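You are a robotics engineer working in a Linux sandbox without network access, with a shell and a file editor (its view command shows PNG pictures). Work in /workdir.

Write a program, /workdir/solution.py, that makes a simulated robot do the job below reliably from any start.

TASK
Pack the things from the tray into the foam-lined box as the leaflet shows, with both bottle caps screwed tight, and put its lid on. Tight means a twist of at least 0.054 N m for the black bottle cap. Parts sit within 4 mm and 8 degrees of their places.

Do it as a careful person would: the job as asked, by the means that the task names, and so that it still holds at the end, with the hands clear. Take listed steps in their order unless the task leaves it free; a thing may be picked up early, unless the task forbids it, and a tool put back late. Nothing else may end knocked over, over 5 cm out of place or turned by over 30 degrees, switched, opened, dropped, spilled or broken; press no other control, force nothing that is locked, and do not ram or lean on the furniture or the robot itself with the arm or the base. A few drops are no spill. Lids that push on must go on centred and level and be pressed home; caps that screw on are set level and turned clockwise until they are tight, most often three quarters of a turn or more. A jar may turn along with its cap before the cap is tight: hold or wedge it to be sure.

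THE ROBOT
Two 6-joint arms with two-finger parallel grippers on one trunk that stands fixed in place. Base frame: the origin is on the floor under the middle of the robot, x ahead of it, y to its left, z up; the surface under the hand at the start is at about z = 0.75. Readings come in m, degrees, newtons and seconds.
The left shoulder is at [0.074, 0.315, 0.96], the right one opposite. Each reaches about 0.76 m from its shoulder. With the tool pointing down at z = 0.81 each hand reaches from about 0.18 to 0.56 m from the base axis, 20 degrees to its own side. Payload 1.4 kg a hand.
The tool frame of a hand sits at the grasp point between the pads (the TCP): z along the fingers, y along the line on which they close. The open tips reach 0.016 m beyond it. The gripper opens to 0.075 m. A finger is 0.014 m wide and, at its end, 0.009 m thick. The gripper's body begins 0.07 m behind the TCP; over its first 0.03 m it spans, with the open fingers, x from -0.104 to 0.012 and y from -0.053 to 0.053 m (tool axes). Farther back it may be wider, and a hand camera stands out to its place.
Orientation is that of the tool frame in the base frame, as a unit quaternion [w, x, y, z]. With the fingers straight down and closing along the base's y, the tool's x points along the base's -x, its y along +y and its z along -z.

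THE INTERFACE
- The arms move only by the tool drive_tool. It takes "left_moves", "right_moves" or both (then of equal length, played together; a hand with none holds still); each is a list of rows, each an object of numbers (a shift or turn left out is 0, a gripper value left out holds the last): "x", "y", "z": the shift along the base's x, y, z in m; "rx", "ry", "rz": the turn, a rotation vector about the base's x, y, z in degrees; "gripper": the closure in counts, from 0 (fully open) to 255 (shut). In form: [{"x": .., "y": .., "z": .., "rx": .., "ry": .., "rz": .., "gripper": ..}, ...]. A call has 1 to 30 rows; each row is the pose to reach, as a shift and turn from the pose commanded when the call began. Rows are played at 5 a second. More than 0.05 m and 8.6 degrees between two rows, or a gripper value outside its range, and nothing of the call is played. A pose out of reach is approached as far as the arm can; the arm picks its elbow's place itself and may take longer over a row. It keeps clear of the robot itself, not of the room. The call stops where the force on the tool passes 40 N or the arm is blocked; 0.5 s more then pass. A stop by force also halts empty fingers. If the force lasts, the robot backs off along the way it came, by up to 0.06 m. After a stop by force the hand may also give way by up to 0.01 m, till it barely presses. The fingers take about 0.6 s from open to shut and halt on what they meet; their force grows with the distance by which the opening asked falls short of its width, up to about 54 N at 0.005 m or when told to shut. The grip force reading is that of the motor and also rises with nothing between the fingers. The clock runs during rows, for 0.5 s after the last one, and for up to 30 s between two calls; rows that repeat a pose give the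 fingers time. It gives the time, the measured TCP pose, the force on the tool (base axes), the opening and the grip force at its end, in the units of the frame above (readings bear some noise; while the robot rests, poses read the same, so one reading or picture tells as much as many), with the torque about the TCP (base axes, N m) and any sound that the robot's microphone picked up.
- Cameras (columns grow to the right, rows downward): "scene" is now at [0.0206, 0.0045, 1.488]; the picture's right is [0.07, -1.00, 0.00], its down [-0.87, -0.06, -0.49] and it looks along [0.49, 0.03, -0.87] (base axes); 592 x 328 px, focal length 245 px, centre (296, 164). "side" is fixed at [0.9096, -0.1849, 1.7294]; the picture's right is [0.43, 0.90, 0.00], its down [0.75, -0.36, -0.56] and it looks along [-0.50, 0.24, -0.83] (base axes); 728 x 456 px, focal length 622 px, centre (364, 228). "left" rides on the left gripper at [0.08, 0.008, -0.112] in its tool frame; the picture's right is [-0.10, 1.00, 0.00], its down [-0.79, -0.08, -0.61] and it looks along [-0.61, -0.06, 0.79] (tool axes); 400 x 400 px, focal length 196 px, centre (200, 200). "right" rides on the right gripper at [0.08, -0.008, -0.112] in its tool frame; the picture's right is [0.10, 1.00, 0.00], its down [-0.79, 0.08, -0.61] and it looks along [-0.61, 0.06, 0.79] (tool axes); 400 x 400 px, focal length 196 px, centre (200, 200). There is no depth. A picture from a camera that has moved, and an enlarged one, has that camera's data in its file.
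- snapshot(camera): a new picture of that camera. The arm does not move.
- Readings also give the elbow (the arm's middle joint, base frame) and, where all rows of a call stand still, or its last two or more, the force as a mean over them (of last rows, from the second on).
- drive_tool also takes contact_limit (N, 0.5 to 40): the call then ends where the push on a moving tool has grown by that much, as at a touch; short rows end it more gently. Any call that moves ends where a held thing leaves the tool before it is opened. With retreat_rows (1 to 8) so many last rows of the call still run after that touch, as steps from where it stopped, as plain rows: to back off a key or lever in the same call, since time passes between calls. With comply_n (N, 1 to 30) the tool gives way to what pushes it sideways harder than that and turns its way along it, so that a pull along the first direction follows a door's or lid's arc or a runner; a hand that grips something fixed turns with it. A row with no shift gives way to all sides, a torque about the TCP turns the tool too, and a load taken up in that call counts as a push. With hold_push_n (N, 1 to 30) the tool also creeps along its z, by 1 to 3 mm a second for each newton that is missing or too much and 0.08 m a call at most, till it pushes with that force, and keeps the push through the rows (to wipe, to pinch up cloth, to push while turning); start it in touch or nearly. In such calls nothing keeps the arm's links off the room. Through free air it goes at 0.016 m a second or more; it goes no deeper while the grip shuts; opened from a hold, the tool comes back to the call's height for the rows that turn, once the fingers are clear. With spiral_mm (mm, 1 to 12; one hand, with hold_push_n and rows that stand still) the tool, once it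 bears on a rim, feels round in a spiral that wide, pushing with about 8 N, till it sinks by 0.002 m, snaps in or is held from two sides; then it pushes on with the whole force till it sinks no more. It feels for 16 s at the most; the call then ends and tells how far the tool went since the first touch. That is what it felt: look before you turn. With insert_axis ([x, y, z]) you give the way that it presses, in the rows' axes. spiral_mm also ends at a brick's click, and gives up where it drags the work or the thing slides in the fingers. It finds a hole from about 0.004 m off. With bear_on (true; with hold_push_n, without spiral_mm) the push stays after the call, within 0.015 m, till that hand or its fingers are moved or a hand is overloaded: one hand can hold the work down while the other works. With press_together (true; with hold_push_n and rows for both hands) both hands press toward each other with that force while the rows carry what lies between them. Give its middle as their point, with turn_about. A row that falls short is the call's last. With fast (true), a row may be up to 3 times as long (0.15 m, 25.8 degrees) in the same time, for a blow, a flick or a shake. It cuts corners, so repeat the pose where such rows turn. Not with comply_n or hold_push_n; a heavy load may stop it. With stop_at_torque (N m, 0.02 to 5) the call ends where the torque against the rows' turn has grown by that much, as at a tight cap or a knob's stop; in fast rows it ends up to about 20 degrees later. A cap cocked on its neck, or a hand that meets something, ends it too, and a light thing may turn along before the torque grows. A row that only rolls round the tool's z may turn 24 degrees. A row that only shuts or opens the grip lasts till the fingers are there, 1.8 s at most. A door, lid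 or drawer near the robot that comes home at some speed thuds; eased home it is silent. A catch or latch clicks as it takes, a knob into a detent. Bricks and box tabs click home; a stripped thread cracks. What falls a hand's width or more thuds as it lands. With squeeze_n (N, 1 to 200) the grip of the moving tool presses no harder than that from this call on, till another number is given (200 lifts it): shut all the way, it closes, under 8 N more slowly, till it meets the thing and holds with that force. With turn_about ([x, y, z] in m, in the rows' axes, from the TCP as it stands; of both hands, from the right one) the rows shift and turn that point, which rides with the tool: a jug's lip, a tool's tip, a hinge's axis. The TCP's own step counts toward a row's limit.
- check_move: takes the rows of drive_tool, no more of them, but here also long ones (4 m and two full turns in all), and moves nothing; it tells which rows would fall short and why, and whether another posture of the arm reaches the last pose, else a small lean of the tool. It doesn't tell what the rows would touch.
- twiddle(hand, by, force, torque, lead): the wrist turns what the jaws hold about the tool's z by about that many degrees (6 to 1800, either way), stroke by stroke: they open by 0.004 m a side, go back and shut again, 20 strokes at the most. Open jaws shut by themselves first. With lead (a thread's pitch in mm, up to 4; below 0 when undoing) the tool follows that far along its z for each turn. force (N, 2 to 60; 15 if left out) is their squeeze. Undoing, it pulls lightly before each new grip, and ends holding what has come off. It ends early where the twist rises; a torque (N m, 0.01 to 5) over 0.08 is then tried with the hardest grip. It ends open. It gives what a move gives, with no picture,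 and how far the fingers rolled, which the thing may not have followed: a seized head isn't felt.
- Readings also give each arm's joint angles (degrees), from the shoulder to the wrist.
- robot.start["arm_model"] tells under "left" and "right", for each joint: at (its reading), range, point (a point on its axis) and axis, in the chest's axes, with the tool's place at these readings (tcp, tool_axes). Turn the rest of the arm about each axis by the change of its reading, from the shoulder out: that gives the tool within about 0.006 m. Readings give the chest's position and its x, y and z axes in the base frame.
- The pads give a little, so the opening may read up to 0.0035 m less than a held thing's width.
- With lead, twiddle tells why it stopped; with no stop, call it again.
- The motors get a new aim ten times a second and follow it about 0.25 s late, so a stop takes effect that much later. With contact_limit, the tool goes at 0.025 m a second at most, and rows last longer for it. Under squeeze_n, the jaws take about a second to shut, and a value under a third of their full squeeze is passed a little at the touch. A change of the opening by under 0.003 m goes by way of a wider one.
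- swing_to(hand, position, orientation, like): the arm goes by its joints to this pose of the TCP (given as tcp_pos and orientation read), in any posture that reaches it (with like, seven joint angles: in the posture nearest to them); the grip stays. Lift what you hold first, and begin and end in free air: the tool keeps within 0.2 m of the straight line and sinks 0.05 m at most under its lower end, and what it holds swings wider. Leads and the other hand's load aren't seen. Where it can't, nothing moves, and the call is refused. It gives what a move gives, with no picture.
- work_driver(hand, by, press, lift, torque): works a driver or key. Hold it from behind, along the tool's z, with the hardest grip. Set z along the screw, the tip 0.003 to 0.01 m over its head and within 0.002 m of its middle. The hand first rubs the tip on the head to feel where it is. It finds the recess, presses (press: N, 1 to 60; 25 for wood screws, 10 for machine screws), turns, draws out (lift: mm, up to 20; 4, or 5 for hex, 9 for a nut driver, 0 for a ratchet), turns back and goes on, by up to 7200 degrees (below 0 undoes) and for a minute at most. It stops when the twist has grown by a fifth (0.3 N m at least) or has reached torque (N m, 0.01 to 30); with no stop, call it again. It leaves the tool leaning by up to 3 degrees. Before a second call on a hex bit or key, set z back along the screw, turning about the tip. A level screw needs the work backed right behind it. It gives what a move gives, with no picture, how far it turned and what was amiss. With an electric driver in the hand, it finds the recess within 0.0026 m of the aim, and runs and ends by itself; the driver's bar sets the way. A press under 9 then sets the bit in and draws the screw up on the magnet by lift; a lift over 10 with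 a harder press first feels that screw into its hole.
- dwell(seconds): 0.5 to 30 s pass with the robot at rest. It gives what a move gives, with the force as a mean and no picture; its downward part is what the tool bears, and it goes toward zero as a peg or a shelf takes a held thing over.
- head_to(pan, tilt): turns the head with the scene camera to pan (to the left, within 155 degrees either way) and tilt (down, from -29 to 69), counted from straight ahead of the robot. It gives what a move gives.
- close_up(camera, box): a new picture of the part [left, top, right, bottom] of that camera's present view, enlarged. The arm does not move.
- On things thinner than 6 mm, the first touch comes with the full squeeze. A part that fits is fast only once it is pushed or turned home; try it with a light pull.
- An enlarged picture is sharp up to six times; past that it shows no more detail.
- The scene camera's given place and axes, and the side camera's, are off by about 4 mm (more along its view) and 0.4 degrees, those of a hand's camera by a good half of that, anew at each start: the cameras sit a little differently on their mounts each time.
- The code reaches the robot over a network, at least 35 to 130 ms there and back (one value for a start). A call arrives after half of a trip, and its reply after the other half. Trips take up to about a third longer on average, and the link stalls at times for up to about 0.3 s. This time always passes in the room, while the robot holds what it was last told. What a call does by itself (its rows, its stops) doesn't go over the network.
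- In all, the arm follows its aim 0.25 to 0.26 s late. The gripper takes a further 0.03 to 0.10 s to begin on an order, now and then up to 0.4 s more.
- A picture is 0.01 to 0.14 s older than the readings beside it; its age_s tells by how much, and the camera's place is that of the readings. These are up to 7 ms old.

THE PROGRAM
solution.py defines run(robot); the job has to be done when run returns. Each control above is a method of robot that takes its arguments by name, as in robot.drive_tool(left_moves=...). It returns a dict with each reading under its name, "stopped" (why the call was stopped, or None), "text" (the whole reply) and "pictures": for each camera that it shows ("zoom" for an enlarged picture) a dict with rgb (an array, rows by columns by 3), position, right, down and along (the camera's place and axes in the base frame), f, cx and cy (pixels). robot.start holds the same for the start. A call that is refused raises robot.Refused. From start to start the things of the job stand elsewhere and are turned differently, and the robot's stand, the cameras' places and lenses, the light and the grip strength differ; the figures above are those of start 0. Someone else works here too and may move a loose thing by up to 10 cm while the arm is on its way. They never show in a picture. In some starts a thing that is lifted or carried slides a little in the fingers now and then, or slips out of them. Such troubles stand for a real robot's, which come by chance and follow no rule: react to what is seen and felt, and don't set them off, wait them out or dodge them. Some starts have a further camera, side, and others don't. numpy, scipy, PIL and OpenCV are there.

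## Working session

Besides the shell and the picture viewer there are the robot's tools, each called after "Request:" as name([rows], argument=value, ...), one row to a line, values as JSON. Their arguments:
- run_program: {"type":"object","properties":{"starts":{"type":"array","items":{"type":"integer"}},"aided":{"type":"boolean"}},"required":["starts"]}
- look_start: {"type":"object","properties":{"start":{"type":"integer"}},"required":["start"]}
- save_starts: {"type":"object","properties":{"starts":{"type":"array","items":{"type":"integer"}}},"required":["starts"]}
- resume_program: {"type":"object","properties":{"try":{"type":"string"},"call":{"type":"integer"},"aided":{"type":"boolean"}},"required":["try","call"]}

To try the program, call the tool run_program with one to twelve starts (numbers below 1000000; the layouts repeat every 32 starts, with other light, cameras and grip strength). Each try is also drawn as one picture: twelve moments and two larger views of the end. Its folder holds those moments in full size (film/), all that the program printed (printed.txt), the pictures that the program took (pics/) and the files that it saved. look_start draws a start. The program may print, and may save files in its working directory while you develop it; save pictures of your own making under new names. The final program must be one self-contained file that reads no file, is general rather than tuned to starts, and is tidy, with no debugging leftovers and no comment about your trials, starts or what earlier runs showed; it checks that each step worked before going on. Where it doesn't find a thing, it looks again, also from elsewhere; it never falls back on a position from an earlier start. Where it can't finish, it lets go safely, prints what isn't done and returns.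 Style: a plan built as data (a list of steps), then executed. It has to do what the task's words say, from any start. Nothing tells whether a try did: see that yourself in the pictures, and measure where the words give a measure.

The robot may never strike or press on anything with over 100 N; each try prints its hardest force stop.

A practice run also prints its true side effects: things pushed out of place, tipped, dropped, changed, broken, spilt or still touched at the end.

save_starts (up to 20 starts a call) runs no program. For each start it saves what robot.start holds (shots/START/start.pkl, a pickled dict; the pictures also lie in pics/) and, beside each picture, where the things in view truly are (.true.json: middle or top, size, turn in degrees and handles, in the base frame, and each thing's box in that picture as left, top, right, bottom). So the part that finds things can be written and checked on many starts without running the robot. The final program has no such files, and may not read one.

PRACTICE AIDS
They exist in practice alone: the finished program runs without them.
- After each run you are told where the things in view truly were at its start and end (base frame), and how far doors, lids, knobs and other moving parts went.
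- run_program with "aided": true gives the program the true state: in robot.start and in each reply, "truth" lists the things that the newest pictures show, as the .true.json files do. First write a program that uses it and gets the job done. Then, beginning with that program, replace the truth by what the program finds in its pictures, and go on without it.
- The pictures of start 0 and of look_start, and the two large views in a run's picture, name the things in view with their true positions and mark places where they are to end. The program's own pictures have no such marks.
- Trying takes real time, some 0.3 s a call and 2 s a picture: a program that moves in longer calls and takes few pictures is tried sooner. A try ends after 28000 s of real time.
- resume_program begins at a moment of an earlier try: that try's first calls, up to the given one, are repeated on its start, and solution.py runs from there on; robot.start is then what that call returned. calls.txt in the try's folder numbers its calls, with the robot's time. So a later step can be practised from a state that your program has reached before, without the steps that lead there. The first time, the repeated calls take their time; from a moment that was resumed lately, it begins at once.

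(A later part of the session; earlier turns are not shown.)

```bash
cd /workdir; cat src/75_work.py
```

```text
# ---------------------------------------------------------------- carrying parts

SQUEEZE, LID_SQUEEZE = 30, 50  # N
LID_PRESS = 0.018               # how far the hand is sent past the lid's seat; the soft arm makes that about 9 N


class Packer(Bench):
    errand = None   # the place that the carried part is meant for, and the room that it is to leave free
    source = None   # the pose from which it was taken

    def seats(self, name):
        """The poses at which a part may be let go in its place, and what each costs."""
        place = PLACES[name]
        if place.kind == 'cap':
            yaws = np.arange(0, 360, 30) * DEG
            return self.box @ shift(place.x, place.y, place.floor) @ turn(Z, yaws), 0 * yaws
        if name == 'lid':
            poses = self.box @ shift(z=place.floor) @ turn(Z, [0, np.pi])
            return poses, 2.0 * (poses[:, :3, X] @ self.lid.pose[:3, X] < 0)
        ways = [(0, 0, 0), (0.007, 0, 0.4)]
        if abs(place.y) > 0.04:
            ways += [(0.011, np.sign(place.y) * tilt * DEG, 0.5 + 0.15 * tilt) for tilt in (4, 8)]
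        poses = [shift(place.x, place.y, place.floor + drop) @ turn(X, tilt) @ turn(Z, yaw)
                 for drop, tilt, _ in ways for yaw in (0, np.pi)]
        return self.box @ np.array(poses), np.repeat([cost for *_, cost in ways], 2)

    def bottle_for(self, cap):
        return self.packed(cap.replace('cap', 'bottle'))

    def rests(self, part, keep_free=()):
        """The free poses on the tray and the lid at which a part may be set down, and what each costs."""
        if part is self.lid:
            return (self.source if self.holder_of(part) else part.pose)[None], np.zeros(1)
        others = [other.body for other in self.parts if other not in (part, self.lid)]
        others += [(self.box, BOX.solids), (self.lid.pose, LID.solids[1:]), *self.fixed[1:], *keep_free]
        upright = part.pose[Z, Z] > 0.7
        on_tray = resting_places(part.shape, self.tray @ shift(z=TRAY_FLOOR * MM), (0.157, 0.137), others, upright)
        on_lid = resting_places(part.shape, self.lid.pose @ shift(z=LID_TOP * MM), (0.13, 0.09), others, upright)
        return np.concatenate([on_tray[0], on_lid[0]]), np.r_[on_tray[1], on_lid[1] + 0.8]

    def plan(self, part, place, keep_free=(), without=()):
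        """The next carry of a part toward its place or, if a hand holds it, the rest of this carry."""
        arms, grasps, obstacles = list(self.arms.values()), grasps_for(part.kind), self.obstacles(part, *without)
        holder = self.holder_of(part)
        if holder:
            grasps = Grasps(np.concatenate([grasps.tools, [inverse(holder.held)]]), np.r_[grasps.widths, holder.opening],
                            np.r_[grasps.costs, 3])
            take = np.full((len(arms), len(grasps.costs)), np.inf)
            take[arms.index(holder), -1] = -3
        else:
            take = np.array([station_costs(arm, part.pose, grasps, obstacles) for arm in arms])
        if keep_free:
            ends, leave = [None], np.zeros((1, take.size))
        else:
            ends, prices = self.seats(place)
            leave = np.array([np.concatenate([station_costs(arm, end, grasps, obstacles) + price + 0.8 * self.blind(arm, end, grasps)
                                              for arm in arms]) for end, price in zip(ends, prices)])
        leg = first_leg(arms, grasps, take.ravel(), leave, ends, lambda: self.rests(part, keep_free), obstacles, not keep_free)
        cost = leg.cost if leg else np.inf
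        if not holder and part is not self.lid and part.pose[Z, Z] > 0.95 and take.min() > 0.7:
            askew = askew_grasps(part.kind)
            for arm in arms:
                costs = station_costs(arm, part.pose, askew, obstacles) + askew.costs + 2.5 * CARRY_COST + leave.min()
                if costs.min() < cost:
                    cost, best = costs.min(), costs.argmin()
                    leg = Leg(arm, askew.tools[best], askew.widths[best], None, False, cost)
        return leg

    def blind(self, arm, end, grasps):
        """For each grasp, whether a wall of the box would hide the place from the hand's camera."""
        mouth = inverse(self.box) @ shift(z=0.02) @ end
        return hidden((mouth @ grasps.tools @ arm.model.mount)[:, :3, 3], mouth[:3, 3], box_shape().solids[:4], 0)

    def choose(self, places):
        """The next carry for one of the places: its part, its errand and its leg."""
        for place in places:
            options = [(part, (place, ()), self.plan(part, place)) for part in self.loose(PLACES[place].kind)]
            options = [option for option in options if option[2]]
            if options:
                return min(options, key=lambda option: option[2].cost)
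        for place in places:
            for part in self.loose(PLACES[place].kind):
                option = self.clear_way(part, place)
                if option:
                    return option
        raise Trouble(f'no way was found to pack the {places[0]}')

    def clear_way(self, part, place):
        """A carry that takes away one of the loose parts that keep the hand from this one."""
        near = sorted(set(self.loose()) - {part, self.lid}, key=lambda other: gap(other.pose, part.pose)[0])
        for without in [*([other] for other in near[:6]), *itertools.combinations(near[:5], 2), near]:
            leg = self.plan(part, place, (), without)
            if leg is None:
                continue
            hand = [(leg.arm.above(part.pose @ leg.grasp, height), open_hand(leg.width)) for height in (0, 0.03)]
            for other in without:
                if clearance(other.shape.solids, other.pose, hand)[0] < 0.006:
                    aside = self.plan(other, None, hand)
                    if aside:
                        return other, (None, hand), aside
        return None

    def pack(self, *places):
        """Puts parts into these places, in any order."""
        for _ in range(10 * len(places)):
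            waiting = [place for place in places if not self.packed(place)]
            if not waiting:
                return
            arm, leg = self.holder(), None
            if not arm:
                part, self.errand, leg = self.choose(waiting)
                arm = leg.arm
                t = part.pose @ leg.grasp
                LOG(part.kind, self.errand[0], arm.side, 'final' if leg.final else 'askew' if leg.end is None else 'rest', 'cost %.1f slant %.0f tilt %.0f' % (leg.cost, np.arccos(np.clip(-t[2, 2], -1, 1)) / DEG, np.arcsin(t[2, 1]) / DEG), leg.grasp[:3, 3] / MM, leg.grasp[:3, 1])
                self.pick(arm, part, leg)
            self.deliver(arm, leg)
        raise Trouble(f'the {waiting[0]} does not get to its place')

    def deliver(self, arm, leg):
        """Takes the part in a hand to its place or to a resting place."""
        part, arrived = arm.part, False
        for _ in range(5):
            if not self.still_fits(arm, leg):
                leg, arrived = self.plan(part, *self.errand) or self.way_back(arm), False
                LOG(' replanned', leg.final, leg.cost)
            if arrived:
                break
            self.hover(arm, leg.end @ inverse(arm.held))
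            part.pose, before = arm.tool @ arm.held, self.box
            view = arm.look(np.vstack([part.corners, leg.end[:3, 3]]), 0.07)
            self.check_hold(arm, view)
            if leg.final:
                self.check_box([view], leg.end, spread(0.5, (4, 4, 2)))
                leg.end = self.box @ inverse(before) @ leg.end
                if part.kind == 'cap':
                    bottle = self.bottle_for(self.errand[0])
                    self.sight(arm, bottle, (0.5, 0.5, 2), (0.8, 0.8, 0.4), 0.02)
                    leg.end[:2, 3] = apply(bottle.pose, (0, 0, bottle.shape.high[Z]))[0, :2]
            else:
                self.check_around(arm)
            arrived = True
        else:
            raise Trouble(f'the {part.kind} keeps moving in the fingers')
        if leg.final:
            self.insert(arm, self.errand[0], inverse(self.box) @ leg.end)
        else:
            self.set_down(arm, leg.end)

    def hold_cost(self, arm, pose, least):
        """What it costs to leave the part in a hand at a pose, as it now sits in the fingers."""
        hold = Grasps(inverse(arm.held)[None], np.array([arm.opening]), np.zeros(1))
        return station_costs(arm, pose, hold, self.obstacles(), least)[0]

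    def still_fits(self, arm, leg):
        return leg is not None and leg.end is not None and self.hold_cost(arm, leg.end, LEAST_ROOM / 3) < np.inf

    def way_back(self, arm):
        """A leg that takes the part in a hand to any resting place."""
        poses, prices = self.rests(arm.part)
        costs = reach_costs(arm, poses @ inverse(arm.held)) + prices
        for best in np.argsort(costs)[:150]:
            if self.hold_cost(arm, poses[best], LEAST_ROOM) < np.inf:
                return Leg(arm, inverse(arm.held), arm.opening, poses[best], False, costs[best])
        raise Trouble(f'there is no place to put the {arm.part.kind}')

    def hover(self, arm, tool, opening=None):
        self.call(arm).travel(arm.above(tool, LIFT), self.surroundings(), opening)
        arm.settle(arm.above(tool, LIFT), 0.004)

    def reach_round(self, arm, part, grasp, width):
        """Brings the open fingers round a part, looking at it on the way down."""
        self.hover(arm, part.pose @ grasp, width + 2 * FINGER_GAP)
        self.sight(arm, part, (0.3, 0.3, 3), (4, 4, 1), 0.02)
        self.check_around(arm)
        arm.column(part.pose @ grasp, 0.03)
        arm.settle(arm.above(part.pose @ grasp, 0.03), 0.002)
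        self.sight(arm, part, (0.3, 0.3, 1), (1, 1, 0.7))
        tool = part.pose @ grasp
        arm.column(tool, 0, 0.01, gain=0)
        LOG(' down', D(tool, arm.tool), arm.force)
        if arm.tool[Z, 3] > tool[Z, 3] + 0.007 or not arm.settle(tool, 0.0015):
            arm.mishaps.append(tool)
            raise Trouble(f'the fingers did not get round the {part.kind}')

    def pick(self, arm, part, leg):
        self.reach_round(arm, part, leg.grasp, leg.width)
        self.sight(arm, part, 0.3, 0.5)
        tool = arm.tool
        arm.grip(0, LID_SQUEEZE if part is self.lid else SQUEEZE)
        LOG(' grip', arm.opening, leg.width, D(tool, arm.tool), arm.force)
        if arm.empty:
            arm.mishaps.append(tool)
            raise Lost(f'the fingers missed the {part.kind}')
        shares = (1, 0.7, 0.4, 0) if leg.end is None else (1,)
        arm.taken = [squared(inverse(tool) @ part.pose, part.kind, share) for share in shares]
        arm.part, arm.held, self.source = part, arm.taken[0], part.pose
        arm.rise()
        self.check_hold(arm, arm.look(apply(arm.tool @ arm.held, part.shape.corners), 0.02))
        LOG(' opening', arm.opening)

    def check_hold(self, arm, view):
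        """Brings up to date how a part sits in the fingers."""
        part, walls = arm.part, [(self.box, box_shape().solids[:4])]
        if arm.empty:
            raise Lost(f'the {part.kind} has slipped out of the fingers')

        def near(held, turns, shifts):
            return fit(part.shape, arm.tool @ held, [view], lever(inverse(held)) @ spread(turns, shifts), walls)

        if len(arm.taken) > 1:
            fits = [near(held, 3, 2) for held in arm.taken]
            LOG(' askew', [(round(f.support, 2), D(arm.taken[0], inverse(arm.tool) @ f.pose)) for f in fits], D(arm.taken[0], arm.taken[-1]))
            arm.taken = [inverse(arm.tool) @ max(fits, key=lambda found: found.support).pose]
        found, slid = near(arm.taken[0], 0.8, 0.7), near(arm.taken[0], (1, 6, 1), (4, 0.7, 4))
        if max(found.support, slid.support) < 0.5:
            slid = max(slid, near(arm.taken[0], (1, 15, 1), (8, 0.7, 8)), key=lambda one: one.support)
        LOG(' hold', round(found.support, 2), round(slid.support, 2), found.count, D(arm.taken[0], inverse(arm.tool) @ found.pose), D(arm.taken[0], inverse(arm.tool) @ slid.pose))
        if slid.support > found.support + 0.07:
            found, arm.taken = slid, [inverse(arm.tool) @ slid.pose]
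        SHOW(view, part.shape, found.pose)
        part.pose, arm.held = found.pose, inverse(arm.tool) @ found.pose

    def insert(self, arm, name, seat):
        """Lowers the part in a hand into its place, to a pose in the box's frame, and lets it go."""
        part, place = arm.part, PLACES[name]
        mouth = shift(z=place.mouth - seat[Z, 3]) @ seat

        def lower(height):
            arm.column(self.box @ mouth @ inverse(arm.held), height)
            arm.settle(arm.above(self.box @ mouth @ inverse(arm.held), height), 0.0006 + 0.1 * height)

        lower(0.012)
        for nudge in [(0, 0), (0, 0), (0, 0), (1, 0), (-1, 0), (0, 1), (0, -1), (0, 0)]:
            part.pose = arm.tool @ arm.held
            view = arm.look(np.vstack([part.corners, apply(self.box @ mouth, part.shape.corners[::2])]), 0.03)
            self.check_hold(arm, view)
            self.check_box([view], self.box @ mouth, spread(0.3, 1.5))
            LOG(' at', D(self.box @ mouth, part.pose))
            lower(0.003)
            arm.column(self.box @ shift(*np.array(nudge) * MM) @ seat @ inverse(arm.held), 0, 0.006, gain=0)
            LOG(' in', D(self.box @ mouth, arm.tool @ arm.held), arm.force)
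            if (inverse(self.box) @ arm.tool @ arm.held)[Z, 3] < place.mouth - min(0.006, (place.mouth - place.floor) / 2):
                break
            arm.column(self.box @ mouth @ inverse(arm.held), 0.005, gain=0)
        else:
            arm.mishaps.append(self.box @ seat @ inverse(arm.held))
            raise Trouble(f'the {part.kind} does not go into its place')
        if part is self.lid:
            arm.column(self.box @ seat @ inverse(arm.held), -LID_PRESS, 0.004, gain=0)
            LOG(' pressed', D(self.box @ seat, arm.tool @ arm.held), arm.force, TEXT(arm.text))
            arm.column(self.box @ seat @ inverse(arm.held), 0, gain=0)
        part.pose = arm.tool @ arm.held
        self.release(arm)
        self.check_seat(arm, part, name, standing(*seat[:2, 3], place.floor, yaw_of(seat)))

    def check_seat(self, arm, part, name, home):
        """Counts a part as packed if it has settled at a pose in the box's frame."""
        view = arm.look(part.corners, 0.03)
        released = inverse(self.box) @ part.pose
        self.check_box([view], part.pose, spread(0.3, 1.5))
        seated, stuck = (fit(part.shape, self.box @ pose, [view], spread(1.5, (1, 1, 2)), self.blockers(part))
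                         for pose in (home, released))
        found = stuck if stuck.support > seated.support + 0.07 else seated
        part.pose = found.pose
        LOG(' seated', round(seated.support, 2), round(stuck.support, 2), D(self.box @ home, seated.pose), D(self.box @ home, stuck.pose))
        SHOW(view, part.shape, found.pose)
        if found.support < 0.45:
            self.forget(part)
            raise Lost(f'the {part.kind} is not in its place')
        distance, angle = gap(self.box @ home, found.pose)
        if part is self.lid:
            part.place = name if abs(part.corners - apply(self.box @ home, LID.corners))[:, Z].max() < 0.003 else None
        elif distance < 0.0035 and angle < 6 * DEG:
            part.pose, part.place = self.box @ home, name

    def release(self, arm):
        arm.grip(arm.opening + 2 * FINGER_GAP + 1 * MM)
        arm.part = None
        arm.rise()

    def set_down(self, arm, pose):
        part, tool = arm.part, pose @ inverse(arm.held)
        arm.column(tool, 0.008)
        arm.settle(arm.above(tool, 0.008), 0.0015)
        arm.column(tool, -0.004, 0.004, gain=0)
        LOG(' set down', D(pose, arm.tool @ arm.held), arm.force)
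        if (arm.tool @ arm.held)[Z, 3] > pose[Z, 3] + 0.004:
            arm.mishaps.append(tool)
            raise Trouble(f'something is in the way of the {part.kind}')
        part.pose = pose
        self.release(arm)
        self.sight(arm, part, (0.3, 0.3, 3), (3, 3, 1), 0.02)
```

```bash
cd /workdir; cat src/80_run.py; cat src/99_dev.py; cat harness.py
```

```text
# ---------------------------------------------------------------- caps, lid and recovery

PITCH = 0.0025
CAP_Z, TIGHT_CAP_Z = 0.066, 0.062   # of a cap's foot in the box's frame, when it is set on and when it is tight
LEAST_TURN = 240 * DEG
CAP_SQUEEZE = 12        # N
TWIST = 0.07            # N m at which a stroke ends; the job asks for 0.054
CAP_WIDTH = 0.019       # leaves the open fingers a little less than the usual gap
STROKE_STEP = 6 * DEG


class Job(Packer):
    def stroke_for(self, cap):
        """The arm that can turn a cap farthest at one go, and its grasps along that stroke, clockwise."""
        yaws = -np.arange(0, 2 * np.pi, STROKE_STEP)
        pose, obstacles = self.box @ shift(*(inverse(self.box) @ cap.pose)[:2, 3], TIGHT_CAP_Z), self.obstacles(*self.caps())
        strokes = []
        for arm, slant in itertools.product(self.arms.values(), np.array([0, 15, 30, -15, 45]) * DEG):
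            tools = turn(Z, yaws) @ shift(z=0.0105) @ turn(Y, slant) @ shift(z=0.016) @ POINT_DOWN
            costs = station_costs(arm, pose, Grasps(tools, np.full(len(yaws), CAP_WIDTH), 0 * yaws), obstacles, 0.003)
            good = np.tile(np.isfinite(costs) & (arm.model.leeway(pose @ tools) > 5 * DEG), 2)
            for first in range(len(yaws)):
                length = np.argmin(good[first:])
                strokes.append((min(length * STROKE_STEP, 150 * DEG) - 2 * abs(slant) + 0.001 * length, length, arm,
                                np.roll(tools, -first, 0)[:length]))
        _, length, arm, tools = max(strokes, key=lambda stroke: stroke[0] - 9 * (stroke[1] < 7))
        if length < 7:
            raise Trouble('no hand can turn the cap')
        return arm, inverse(cap.pose) @ shift(z=cap.pose[Z, 3] - pose[Z, 3]) @ pose @ tools

    def caps(self):
        return [part for part in self.parts if part.kind == 'cap' and part.place]

    def twist(self, arm, cap, stroke, squeeze, **options):
        """Grips a cap, turns it along a stroke and goes back open; gives the clockwise angle and why it ended."""
        arm.settle(cap.pose @ stroke[0], 0.001)
        arm.grip(0, squeeze)
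        if arm.empty:
            cap.place = None
            self.forget(cap)
            raise Lost('the cap is not on its bottle')
        start, angles = arm.tool, -np.unwrap(yaw_of(stroke @ inverse(stroke[0])))
        path = arm.model.joints(shift(z=-0.0015 - PITCH * angles / (2 * np.pi)) @ cap.pose @ stroke)
        stopped = arm.drive(subdivide([arm.joints, *path[1:], path[-1]]), gain=0, **options)
        reached = np.linalg.norm(path - arm.joints, axis=1).argmin()
        LOG(' twist', round(angles[reached] / DEG), (stopped or '')[:45], D(start, arm.tool), arm.torque, arm.force, arm.opening, [t for t in TEXT(arm.text) if 'stopped' not in t])
        if stopped:
            centre = shift(*cap.pose[:3, 3])
            eased = centre @ turn(Z, 4 * DEG) @ inverse(centre) @ arm.tool
            arm.drive(subdivide([arm.joints, arm.model.joints(eased)]), gain=0)
        arm.grip(CAP_WIDTH + 2 * FINGER_GAP)
        cap.turned += angles[reached]
        cap.pose[Z, 3] = self.box[Z, 3] + max(CAP_Z - PITCH * max(cap.turned, 0) / (2 * np.pi), TIGHT_CAP_Z)
        arm.drive(subdivide([arm.joints, *arm.model.joints(cap.pose @ stroke[reached::-1])]))
        return angles[reached], stopped

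    def screw_on(self, name):
        """Sets a cap on its bottle and turns it until two strokes in a row end at the twist that makes it tight.

        The light grip slips before the thread can be harmed. A cap that jams early is undone, to be set on anew.
        """
        self.pack(name)
        cap, stalls = self.packed(name), 0
        arm, stroke = self.stroke_for(cap)
        LOG('screw', arm.side, len(stroke) * STROKE_STEP / DEG, np.arccos(-stroke[0][2, 2].clip(-1, 1)) / DEG)
        self.reach_round(arm, cap, stroke[0], CAP_WIDTH)
        for _ in range(4 + int(8 * np.pi / (len(stroke) * STROKE_STEP))):
            angle, stopped = self.twist(arm, cap, stroke, CAP_SQUEEZE + max(cap.turned - 4 * np.pi, 0), stop_at_torque=TWIST)
            if stopped and 'torque' not in stopped:
                raise Trouble(f'the hand was stopped at the cap: {stopped}')
            stalls = 0 if not stopped else stalls + 1 if angle < 40 * DEG else 1
            if stalls == 2:
                break
        jammed = stalls < 2 or cap.turned < LEAST_TURN
        if jammed or not self.sits_down(arm, cap):
            self.unscrew(arm, cap, stroke)
            raise Trouble(f'the {name} did not get tight')

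    def sits_down(self, arm, cap):
        """Whether a cap shows level, and as far down on its bottle as a tight one."""
        arm.rise()
        view = arm.look(cap.corners, 0.06)
        self.check_box([view], cap.pose, spread((0.3, 0.3, 3), (3, 3, 1)))
        found = fit(cap.shape, cap.pose, [view], spread(2, (0.7, 0.7, 3)), self.blockers(cap))
        LOG(' screwed', round(cap.turned / DEG), round(found.support, 2), D(cap.pose, found.pose), (inverse(self.box) @ found.pose)[:3, 3] / MM)
        SHOW(view, cap.shape, found.pose)
        return found.support > 0.45 and found.pose[Z, 3] < self.box[Z, 3] + CAP_Z - 0.0005 and found.pose[Z, Z] > np.cos(6 * DEG)

    def unscrew(self, arm, cap, stroke):
        self.reach_round(arm, cap, stroke[-1], CAP_WIDTH)
        cap.turned = min(cap.turned, 4 * np.pi)
        for _ in range(2 + int(cap.turned / (len(stroke) * STROKE_STEP))):
            self.twist(arm, cap, stroke[::-1], 2 * CAP_SQUEEZE)
        cap.place, cap.turned = None, 0

    def inspect(self):
        """Makes sure, before the lid hides them, where the box is and that the parts are still in their places."""
        arm = self.arms['left' if self.arms['right'].part else 'right']
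        parts = [part for part in self.parts if part.place]
        views = self.tour(arm, np.array([apply(part.pose, part.shape.middle)[0] for part in parts]), 4)
        self.check_box(views, self.box, spread((0.1, 0.1, 1), (4, 4, 1)))
        for part in parts:
            found = refine(part.shape, part.pose, views, spread(2, 1.5), 2 * MM, self.blockers(part))
            LOG(' inspect', part.place, round(found.support, 2), found.count, D(part.pose, found.pose))

    def close(self):
        if self.lid.pose[Z, 3] < self.box[Z, 3] + 0.02 or self.holder():
            self.inspect()
        self.pack('lid')

    def clear_hands(self):
        """Gives up a part that has slipped out, and takes the hands up from between things."""
        for arm in self.arms.values():
            if arm.part and arm.empty:
                self.forget(arm.part)
                arm.part = None
            if arm.room(arm.tool, self.surroundings())[0] < 0.005:
                arm.rise()

    def recover(self):
        """Finds out anew where things are, after a trouble."""
        self.clear_hands()
        moved = self.box is not None and self.follow_furniture()
        if self.surveys and (self.missing() or not moved and not self.holder_of(self.lid)):
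            self.survey()

    def put_back(self):
        """Sets down what a hand still holds."""
        if arm := self.holder():
            end = self.way_back(arm).end
            self.hover(arm, end @ inverse(arm.held))
            self.set_down(arm, end)


# ---------------------------------------------------------------- the plan

TRIES = 6
PLAN = [  # what each step is for, its method and the arguments
    ('find the box, the tray and the lid', Job.find_furniture, ()),
    ('calibrate the right arm', Job.calibrate, ('right',)),
    ('calibrate the left arm', Job.calibrate, ('left',)),
    ('find the parts', Job.survey, ()),
    ('pack the bottles', Job.pack, ('teal bottle', 'brown bottle')),
    ("screw on the teal bottle's cap", Job.screw_on, ('teal cap',)),
    ("screw on the brown bottle's cap", Job.screw_on, ('brown cap',)),
    ('pack the soap and the batteries', Job.pack, ('soap', 'left battery', 'right battery')),
    ('pack the plugs', Job.pack, ('charger', 'adaptor', 'heater')),
    ('pack the reels', Job.pack, ('red reel', 'white reel')),
    ('pack the tubes', Job.pack, ('green tube', 'white tube')),
    ('pack the cartons', Job.pack, ('thread', 'plasters', 'cotton buds')),
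    ('check the box and put the lid on', Job.close, ()),
    ('take the hands away', Job.park, ())]


def attempt(job, title, *actions):
    """Carries out some actions; tells whether they worked."""
    try:
        for action in actions:
            action()
    except (Trouble, job.robot.Refused, ValueError) as trouble:
        print(f'Trouble in "{title}": {trouble}')
        LOG('TROUBLE', title, repr(trouble), WHERE(trouble))
        return False
    return True


def run(robot):
    job = Job(robot)
    for number, (title, method, arguments) in enumerate(PLAN):
        step = partial(method, job, *arguments)
        if not (attempt(job, title, step) or any(attempt(job, title, job.recover, step) for _ in range(TRIES))):
            for action in (job.clear_hands, job.put_back, job.park):
                attempt(job, 'let go', action)
            print('Not done:', '; '.join(title for title, *_ in PLAN[number:]))
            return
    print('The box is packed and closed.')


def LOG(*words):
    pass


def SHOW(*words):
    pass


def D(a, b):
    step = to_step(inverse(a) @ b)
    return '[%.1f %.1f %.1f | %.1f %.1f %.1f]' % (*step[3:] / MM, *step[:3] / DEG)


def TEXT(text):
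    return [line for line in text.split('\n') if not line.startswith(('left_', 'right_', 'chest', 't:', 'right joints', 'left joints'))]


def WHERE(trouble):
    import traceback
    return '<'.join(f'{f.name}:{f.lineno}' for f in traceback.extract_tb(trouble.__traceback__)[::-1][:5])
import sys,pickle,time,traceback,os
sys.path.insert(0,'/workdir')
os.environ.setdefault('OMP_NUM_THREADS','1');os.environ.setdefault('OPENBLAS_NUM_THREADS','1')
import numpy as np,cv2
cv2.setNumThreads(1)
import kit
from kit import *
np.set_printoptions(precision=3,suppress=True,linewidth=220)
class Rec:
    """Wraps the robot; appends every call and reply to rec.pkl (pictures stay in pics/)."""
    def __init__(s,robot):
        s._r=robot;s.start=robot.start;s.Refused=robot.Refused;s.n=0;s.t=0;s.last=robot.start
        with open('rec.pkl','wb') as f: pickle.dump((0,'start',{},strip(robot.start)),f)
    def __getattr__(s,name):
        if name.startswith('_'): raise AttributeError(name)
        def call(**k):
            r=getattr(s._r,name)(**k);s.n+=1;s.t=r.get('t',s.t);s.last=r
            with open('rec.pkl','ab') as f: pickle.dump((s.n,name,k,strip(r)),f)
            return r
        return call
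def strip(r):
    r=dict(r)
    if r.get('pictures'): r['pictures']={c:{k:v for k,v in p.items() if k!='rgb'} for c,p in r['pictures'].items()}
    return r
def setup(robot):
    R=Rec(robot);open('log.txt','w').close();open('views.pkl','wb').close()
    def LOG(*w):
        with open('log.txt','a') as f: print('[%d %.0fs %.0fc]'%(R.n,R.t,time.process_time()),*w,file=f)
    kit.LOG=LOG
    look=kit.Arm.look
    def logged(s,*a,**k):
        v=look(s,*a,**k);v.n=R.n
        with open('views.pkl','ab') as f: pickle.dump(dict(n=R.n,side=s.side,tag=getattr(R,'__dict__').get('tag'),pose=v.pose,tool=s.tool,opening=s.opening,joints=s.joints,f=v.focal,c=v.centre),f)
        return v
    kit.Arm.look=logged
    return R,LOG
def save(job,name):
    r=job.robot;job.robot=None
    for a in job.arms.values(): a.robot=None
    pickle.dump(job,open(name,'wb'))
    job.robot=r
    for a in job.arms.values(): a.robot=r
def SHOW(view,shape,pose):
    with open('fits.pkl','ab') as f: pickle.dump((getattr(view,'n',0),next((k for k,s in SHAPES.items() if s is shape),'box'),pose),f)
kit.SHOW=SHOW
KIND={'brown bath':'brown bottle','teal mouth':'teal bottle','blue trave':'battery','pink soap ':'soap','black trav':'adaptor','white mat ':'heater','orange cub':'charger','white cabl':'white reel','red cable ':'red reel','white show':'white tube','green hand':'green tube','yellow pla':'plasters','purple cot':'cotton buds','beige thre':'thread'}
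def truthparts(T):
    out=[]
    for t in T:
        k=KIND.get(t['name'][:10])
        if k is None: continue
        p=standing(*t['centre'][:2],t['foot_top_z'][0],t['yaw']*DEG)
        out.append(Part(k,p@postures(SHAPES[k])[1] if t['tilt']>45 else p))
    return out
def load(name,R):
    job=pickle.load(open(name,'rb'));job.robot=R
    for a in job.arms.values(): a.robot=R
    return job
def full(robot,resume=None,first=0):
    R,LOG=setup(robot);attempt=kit.attempt;count=[first]
    def logged(job,title,*actions):
        R.tag=title[:14];LOG('==',title,len(actions))
        try: ok=attempt(job,title,*actions)
        except Exception:
            LOG('CRASH',traceback.format_exc()[-900:]);raise
        if ok and title!='let go':
            count[0]+=1;save(job,f'job{count[0]}.pkl');LOG('saved',count[0])
        return ok
    kit.attempt=logged
    if resume:
        job=load(resume,R);kit.Job=lambda robot:job;kit.PLAN=kit.PLAN[first:]
    kit.run(R)
```

```bash
cd /workdir; cat src/70_job.py
```

```text
# ---------------------------------------------------------------- what is where

CALIBRATION_ANGLES = [  # lean, sideways lean and roll of the tool, in degrees, for the left arm
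    (15, 0, 0), (20, 12, -45), (15, -15, -90), (30, 15, -100), (35, -12, -30), (12, 18, 20), (30, -10, 60),
    (15, 12, 100), (8, -18, 85), (45, 0, 10)]
SURVEY_ANGLES = [(0, 0, 0), (10, 0, -90), (10, 0, 90), (25, 0, 0), (30, 0, -70), (30, 0, 70), (5, 0, -110),
                 (5, 0, 110), (40, 0, 20), (10, 0, -40), (10, 0, 40), (40, 0, -20)]
SURVEY_CHANGES = [(0, 0, 0), (5, 12, -15), (8, -12, 15)]  # so that each survey looks from elsewhere than the last


class Lost(Trouble):
    """Something is not where it was."""


@dataclass(eq=False)
class Part:
    kind: str
    pose: np.ndarray
    place: str = None   # the name of its place in the box, once it is there
    turned: float = 0   # for a cap: how far it has been screwed on

    @property
    def shape(self):
        return SHAPES[self.kind]

    @property
    def body(self):
        return self.pose, self.shape.solids

    @property
    def corners(self):
        return apply(self.pose, self.shape.corners)

    def doubt(self, turns_deg, shifts_mm):
        """A spread about and along the base's axes."""
        return lever(inverse(self.pose) @ shift(*self.pose[:3, 3])) @ spread(turns_deg, shifts_mm)


def on_table(pose):
    return standing(*pose[:2, 3], TABLE_Z, yaw_of(pose))


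def grid(frame, xs, ys, step):
    """Points that cover a rectangle in a frame's plane."""
    x, y = np.meshgrid(np.arange(*xs, step), np.arange(*ys, step))
    return apply(frame, np.dstack([x, y, 0 * x]))


class Bench:
    """The arms, and what is known of the things on the table."""

    def __init__(self, robot):
        self.robot = robot
        self.arms = {side: Arm(robot, side) for side in ('left', 'right')}
        self.box = self.tray = self.lid = None
        self.parts = []
        self.phantoms = []  # what was taken for a part and turned out to be none
        self.surveys = 0
        self.fixed = [(shift(0.5, 0, TABLE_Z), [block(1500, 2500, -100, 0)])]

    def holder(self):
        return next((arm for arm in self.arms.values() if arm.part), None)

    def holder_of(self, part):
        return next((arm for arm in self.arms.values() if arm.part is part), None)

    def loose(self, kind=None):
        """The parts that are neither packed nor held."""
        return [part for part in self.parts if not part.place and not self.holder_of(part) and kind in (None, part.kind)]

    def packed(self, place):
        return next((part for part in self.parts if part.place == place), None)

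    def missing(self):
        """The kind of each part that has not been found."""
        wanted = Counter(place.kind for place in PLACES.values()) - Counter(part.kind for part in self.parts)
        return [kind for kind in COLOURS for _ in range(wanted[kind])]

    def obstacles(self, *without):
        """All that is known to stand about."""
        without += tuple(arm.part for arm in self.arms.values())
        things = [(self.box, box_shape().solids), (self.tray, TRAY_SOLIDS)]
        things += [part.body for part in self.parts if part not in without]
        return self.fixed + [(pose, solids) for pose, solids in things if pose is not None]

    def blockers(self, *without):
        """All that is known to block a view."""
        held = [(arm.tool @ arm.held, arm.part.shape.solids) for arm in self.arms.values() if arm.part not in (None, *without)]
        return self.obstacles(*without)[len(self.fixed):] + held

    def surroundings(self):
        """The obstacles for long moves, which keep above whatever may stand on the table unseen."""
        return self.obstacles() + [(shift(0.5, 0, TABLE_Z), [block(1500, 2500, 0, 80)])]

    def park(self, *arms):
        for arm in arms or self.arms.values():
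            if abs(arm.joints - arm.rest).max() > 3 * DEG:
                arm.travel(arm.rest, self.surroundings())

    def call(self, arm):
        """Makes room for an arm."""
        self.park(*(other for other in self.arms.values() if other is not arm))
        return arm

    # ------------------------------------------------------------ the box, the tray and the lid

    def scene(self):
        self.park()
        return View(self.robot.snapshot(camera='scene')['pictures']['scene'])

    def spot(self, shape, view, middle, reach, yaws):
        """Finds a large thing on the table in the head's picture."""
        guesses = sweep(shape, view, (*middle, TABLE_Z), reach, yaws, 4 * MM, 6)
        found = max((refine(shape, guess, [view], spread((0, 0, 5), (20, 20, 3)), 4 * MM) for guess in guesses),
                    key=lambda found: found.support)
        LOG('spot', round(found.support, 2), found.count, found.pose[:3, 3], yaw_of(found.pose) / DEG)
        return on_table(found.pose)

    def find_furniture(self):
        view = self.scene()
        facing = np.arange(-125, -54, 2.5) * DEG
        self.box = self.spot(box_shape(spacing=6), view, (0.42, -0.05), (0.25, 0.35), np.r_[facing, facing + np.pi])
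        x, y = self.box[:2, 3]
        self.tray = self.spot(TRAY, view, (x + 0.05, y + 0.33), (0.15, 0.13), np.arange(-15, 16, 1.5) * DEG)
        self.lid = Part('lid', self.spot(LID, view, (x, y - 0.35), (0.15, 0.15), facing))
        self.parts = [self.lid]
        behind = apply(self.box, BOX.corners)[:, X].max()
        leaflet = shift(behind, self.tray[Y, 3] - 0.18, TABLE_Z) @ turn(Y, 25 * DEG)
        self.fixed[1:] = [(leaflet, [block(400, 500, 0, 320, x=200, y=-250)])]

    def follow_furniture(self):
        """Finds the box and the lid anew in the head's picture; tells whether the box has been moved."""
        view, turns = self.scene(), np.arange(-40, 41, 2.5) * DEG
        if self.loose('lid'):
            pose = self.spot(LID, view, self.lid.pose[:2, 3], (0.13, 0.13), yaw_of(self.lid.pose) + turns)
            if (np.array(gap(pose, self.lid.pose)) > (0.012, 2 * DEG)).any():
                self.lid.pose = pose
        pose = self.spot(self.box_edges(6), view, self.box[:2, 3], (0.13, 0.13), yaw_of(self.box) + turns)
        moved = (np.array(gap(pose, self.box)) > (0.008, 2 * DEG)).any()
        LOG('follow', D(self.box, pose), moved)
        if moved:
            self.move_box(pose)
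        return moved

    def box_edges(self, spacing):
        return box_shape(frozenset(part.place for part in self.parts), spacing)

    def move_box(self, pose):
        for part in self.parts:
            if part.place:
                part.pose = pose @ inverse(self.box) @ part.pose
        self.box = pose

    def check_box(self, views, near, sigma):
        """Brings the box's pose up to date, as it shows around a pose near which the hand is to work."""
        found = fit(self.box_edges(3), self.box, views, lever(inverse(self.box) @ near) @ sigma, self.blockers()[1:])
        LOG(' box', round(found.support, 2), found.count, D(near, found.pose @ inverse(self.box) @ near))
        [SHOW(view, box_shape(), found.pose) for view in views]
        if found.count > 25 and found.support < 0.6:
            raise Lost('the box is not where it was')
        self.move_box(found.pose)

    def calibrate(self, side):
        """Learns how far an arm's readings are off, from pictures of the box."""
        arm = self.call(self.arms[side])
        arm.model = ArmModel(side, arm.model.mount)
        mirror = np.array([1, 1, 1] if side == 'left' else [1, -1, -1])
        points = apply(self.box, [(x * MM, y * MM, FOAM_TOP * MM) for x, y, *_ in POCKETS.values()])
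        misfits = np.zeros(0)
        for angles in CALIBRATION_ANGLES:
            doubt = 1 / (1 + len(misfits))
            tool = arm.vantage(points, mirror * angles, 0.875 + 0.075 * doubt + np.array([0, 0.03, 0.06]),
                               self.surroundings(), 0.03 + 0.05 * doubt, (4 + 12 * doubt) * DEG)
            if tool is None:
                continue
            arm.travel(tool, self.surroundings(), opening=0, margin=0.03 + 0.03 * doubt)
            view = arm.look()
            found = align(box_shape(), self.box, view, int(15 + 45 * doubt))
            if found.support > 0.55:
                arm.model.learn(arm.joints, view.pose, found, self.box)
                misfits = arm.model.solve()
        LOG('cal', arm.side, misfits.round(1))
        if self.follow_furniture():
            raise Lost('the box was moved')
        if (misfits < 2).sum() < 6:
            raise Trouble(f'the {side} camera has not seen enough of the box')

    # ------------------------------------------------------------ the parts

    def tour(self, arm, points, count):
        """Pictures from several sides that between them show the points."""
        views, need = [], np.ones(len(points))
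        for angles in np.array(SURVEY_ANGLES[:count]) + SURVEY_CHANGES[self.surveys % len(SURVEY_CHANGES)]:
            tool = self.call(arm).vantage(points, angles, [0.87, 0.9, 0.93], self.surroundings(), 0.025, 4 * DEG, need)
            if tool is not None:
                arm.travel(tool, self.surroundings(), opening=0)
                views.append(arm.look())
                views[-1].blockers += [(arm.tool @ arm.held, arm.part.shape.solids)] if arm.part else []
                near = np.linalg.norm(points - views[-1].pose[:3, 3], axis=1) < 0.36
                need[views[-1].sees(points) & near] *= 0.35
        return views

    def ground(self, points):
        """The points, put on what lies under them."""
        heights = np.full(points.shape[:-1], TABLE_Z)
        for pose, half, height in ((self.tray, TRAY.high, TRAY_FLOOR), (self.lid.pose, LID.high, LID_TOP),
                                   (self.box, BOX.high, FOAM_TOP)):
            heights[(abs(apply(inverse(pose), points)) < half)[..., :2].all(-1)] = TABLE_Z + height * MM
        return np.concatenate([points[..., :2], heights[..., None]], -1)

    def survey(self):
        """Makes sure of the parts that are known and seeks the others: about the tray, then the box, then the lid."""
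        left, right = self.arms.values()
        area = self.tray, (-0.22, 0.33), (-0.19, 0.31)
        views = self.tour(left, grid(*area, 0.06).reshape(-1, 3) + [0.03, 0.03, 0.03], 12)
        self.place_tray(views)
        grey = tone_of(views, grid(self.tray, (-0.16, 0.16), (-0.14, 0.14), 0.01), 'tray')
        self.seek(left, views, grey, area, [(self.box, BOX.solids)])
        if self.missing():
            area = self.box, (-0.22, 0.22), (-0.2, 0.2)
            views = self.tour(left, grid(*area, 0.06).reshape(-1, 3) + [0, 0, 0.03], 9)
            self.seek(left, views, grey, area, [(self.box, box_shape().solids)])
        if self.missing() or any(part is not self.lid and part.pose[Y, 3] < self.box[Y, 3] for part in self.loose()):
            area = self.lid.pose, (-0.25, 0.25), (-0.2, 0.2)
            views = self.tour(right, grid(*area, 0.06).reshape(-1, 3) + [0, 0, 0.03], 9)
            grey = tone_of(views, grid(self.lid.pose @ shift(z=LID_TOP * MM), (-0.13, 0.13), (-0.09, 0.09), 0.01), 'white')
            self.seek(right, views, grey, area, [(self.box, BOX.solids)])
        self.surveys, self.phantoms = self.surveys + 1, []
        if self.missing():
            raise Trouble('not found: ' + ', '.join(self.missing()))

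    def place_tray(self, views):
        fits = []
        for x, y in ((0, 0), (0.035, 0), (-0.035, 0), (0, 0.035), (0, -0.035), (0.07, 0), (-0.07, 0)):
            fits.append(fit(TRAY, self.tray @ shift(x, y), views, spread((0.1, 0.1, 1.5), (12, 12, 1)), self.blockers()[2:]))
            LOG('tray', round(fits[-1].support, 2), fits[-1].count, D(self.tray, fits[-1].pose))
            if fits[-1].support > 0.72:
                break
        self.tray = on_table(max(fits, key=lambda found: found.support).pose)

    def seek(self, arm, views, grey, area, known):
        """Forgets the loose parts that the views show to be gone, and adds the missing ones that they show."""
        for part in self.loose():
            found = self.glance(part, [view for view in views if Search.distance(view, part.pose[:3, 3]) < 0.4])
            if found.count > 60 and found.support < 0.45:
                LOG('gone', part.kind, found.support, found.count)
                self.forget(part)
        if not self.missing():
            return
        search = Search(views, grey, self.ground(grid(*area, SEARCH_CELL)))
        for body in known + [part.body for part in self.parts if not self.holder_of(part)]:
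            search.exclude(*body)
        for sure in (True, False, False):
            for kind in self.missing():
                mark, pose = search.best(kind, False, self.phantoms)
                if mark < 0.8 and not sure:
                    mark, pose = max((mark, pose), search.best(kind, True, self.phantoms), key=lambda one: one[0])
                LOG('seek', kind, sure, round(mark, 2), pose[:3, 3], pose[2, 2].round(1))
                part = Part(kind, pose)
                if mark > 0.8 or (mark > 0.6 and not sure and self.confirm(arm, part)):
                    self.parts.append(part)
                    search.exclude(*part.body)

    def confirm(self, arm, part):
        """Whether enlarged pictures from close by show a part that may be there."""
        views = []
        for angles in SURVEY_ANGLES[:6]:
            tool = arm.vantage(part.corners, angles, [0.87, 0.9], self.surroundings(), 0.025, 4 * DEG)
            if tool is not None and len(views) < 3:
                arm.travel(tool, self.surroundings())
                views.append(arm.look(part.corners, 0.02))
        found = fit(part.shape, part.pose, views, part.doubt((1, 1, 4), (3, 3, 1)), self.blockers())
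        LOG('confirm', part.kind, round(found.support, 2), found.count, D(part.pose, found.pose))
        if found.support < 0.5:
            self.phantoms.append(part)
            return False
        part.pose = found.pose
        return True

    def glance(self, part, views):
        return refine(part.shape, part.pose, views, part.doubt((0.3, 0.3, 1.5), (2, 2, 1)), 2 * MM, self.blockers(part))

    def sight(self, arm, part, turns_deg, shifts_mm, border=0.01):
        """Looks at a part where it rests and brings its pose up to date."""
        view = arm.look(part.corners, border)
        found = fit(part.shape, part.pose, [view], part.doubt(turns_deg, shifts_mm), self.blockers(part))
        LOG(' sight', round(found.support, 2), found.count, D(part.pose, found.pose))
        SHOW(view, part.shape, found.pose)
        if found.support < 0.45:
            self.forget(part)
            raise Lost(f'the {part.kind} is not where it was')
        part.pose = found.pose

    def forget(self, part):
        """Leaves a part to be sought anew."""
        if part is not self.lid and not part.place:
            self.parts.remove(part)

    def check_around(self, arm):
        """Makes sure that the things under a hand, which it must keep clear of, have not been moved."""
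        view = arm.look()
        found = refine(self.box_edges(4), self.box, [view], spread(0.5, 3), 3 * MM, self.blockers()[1:])
        LOG(' around box', round(found.support, 2), found.count)
        if found.count > 100 and found.support < 0.4:
            raise Lost('the box is not where it was')
        for part in self.loose():
            if np.linalg.norm(part.pose[:2, 3] - arm.tool[:2, 3]) < 0.2:
                found = self.glance(part, [view])
                if found.count > 25 and found.support < 0.45:
                    wide = found.support
                    found = self.glance(part, [arm.look(part.corners, 0.02)])
                    LOG(' around', part.kind, round(wide, 2), round(found.support, 2), found.count)
                    if found.count > 25 and found.support < 0.33:
                        self.forget(part)
                        raise Lost(f'the {part.kind} is not where it was')
```

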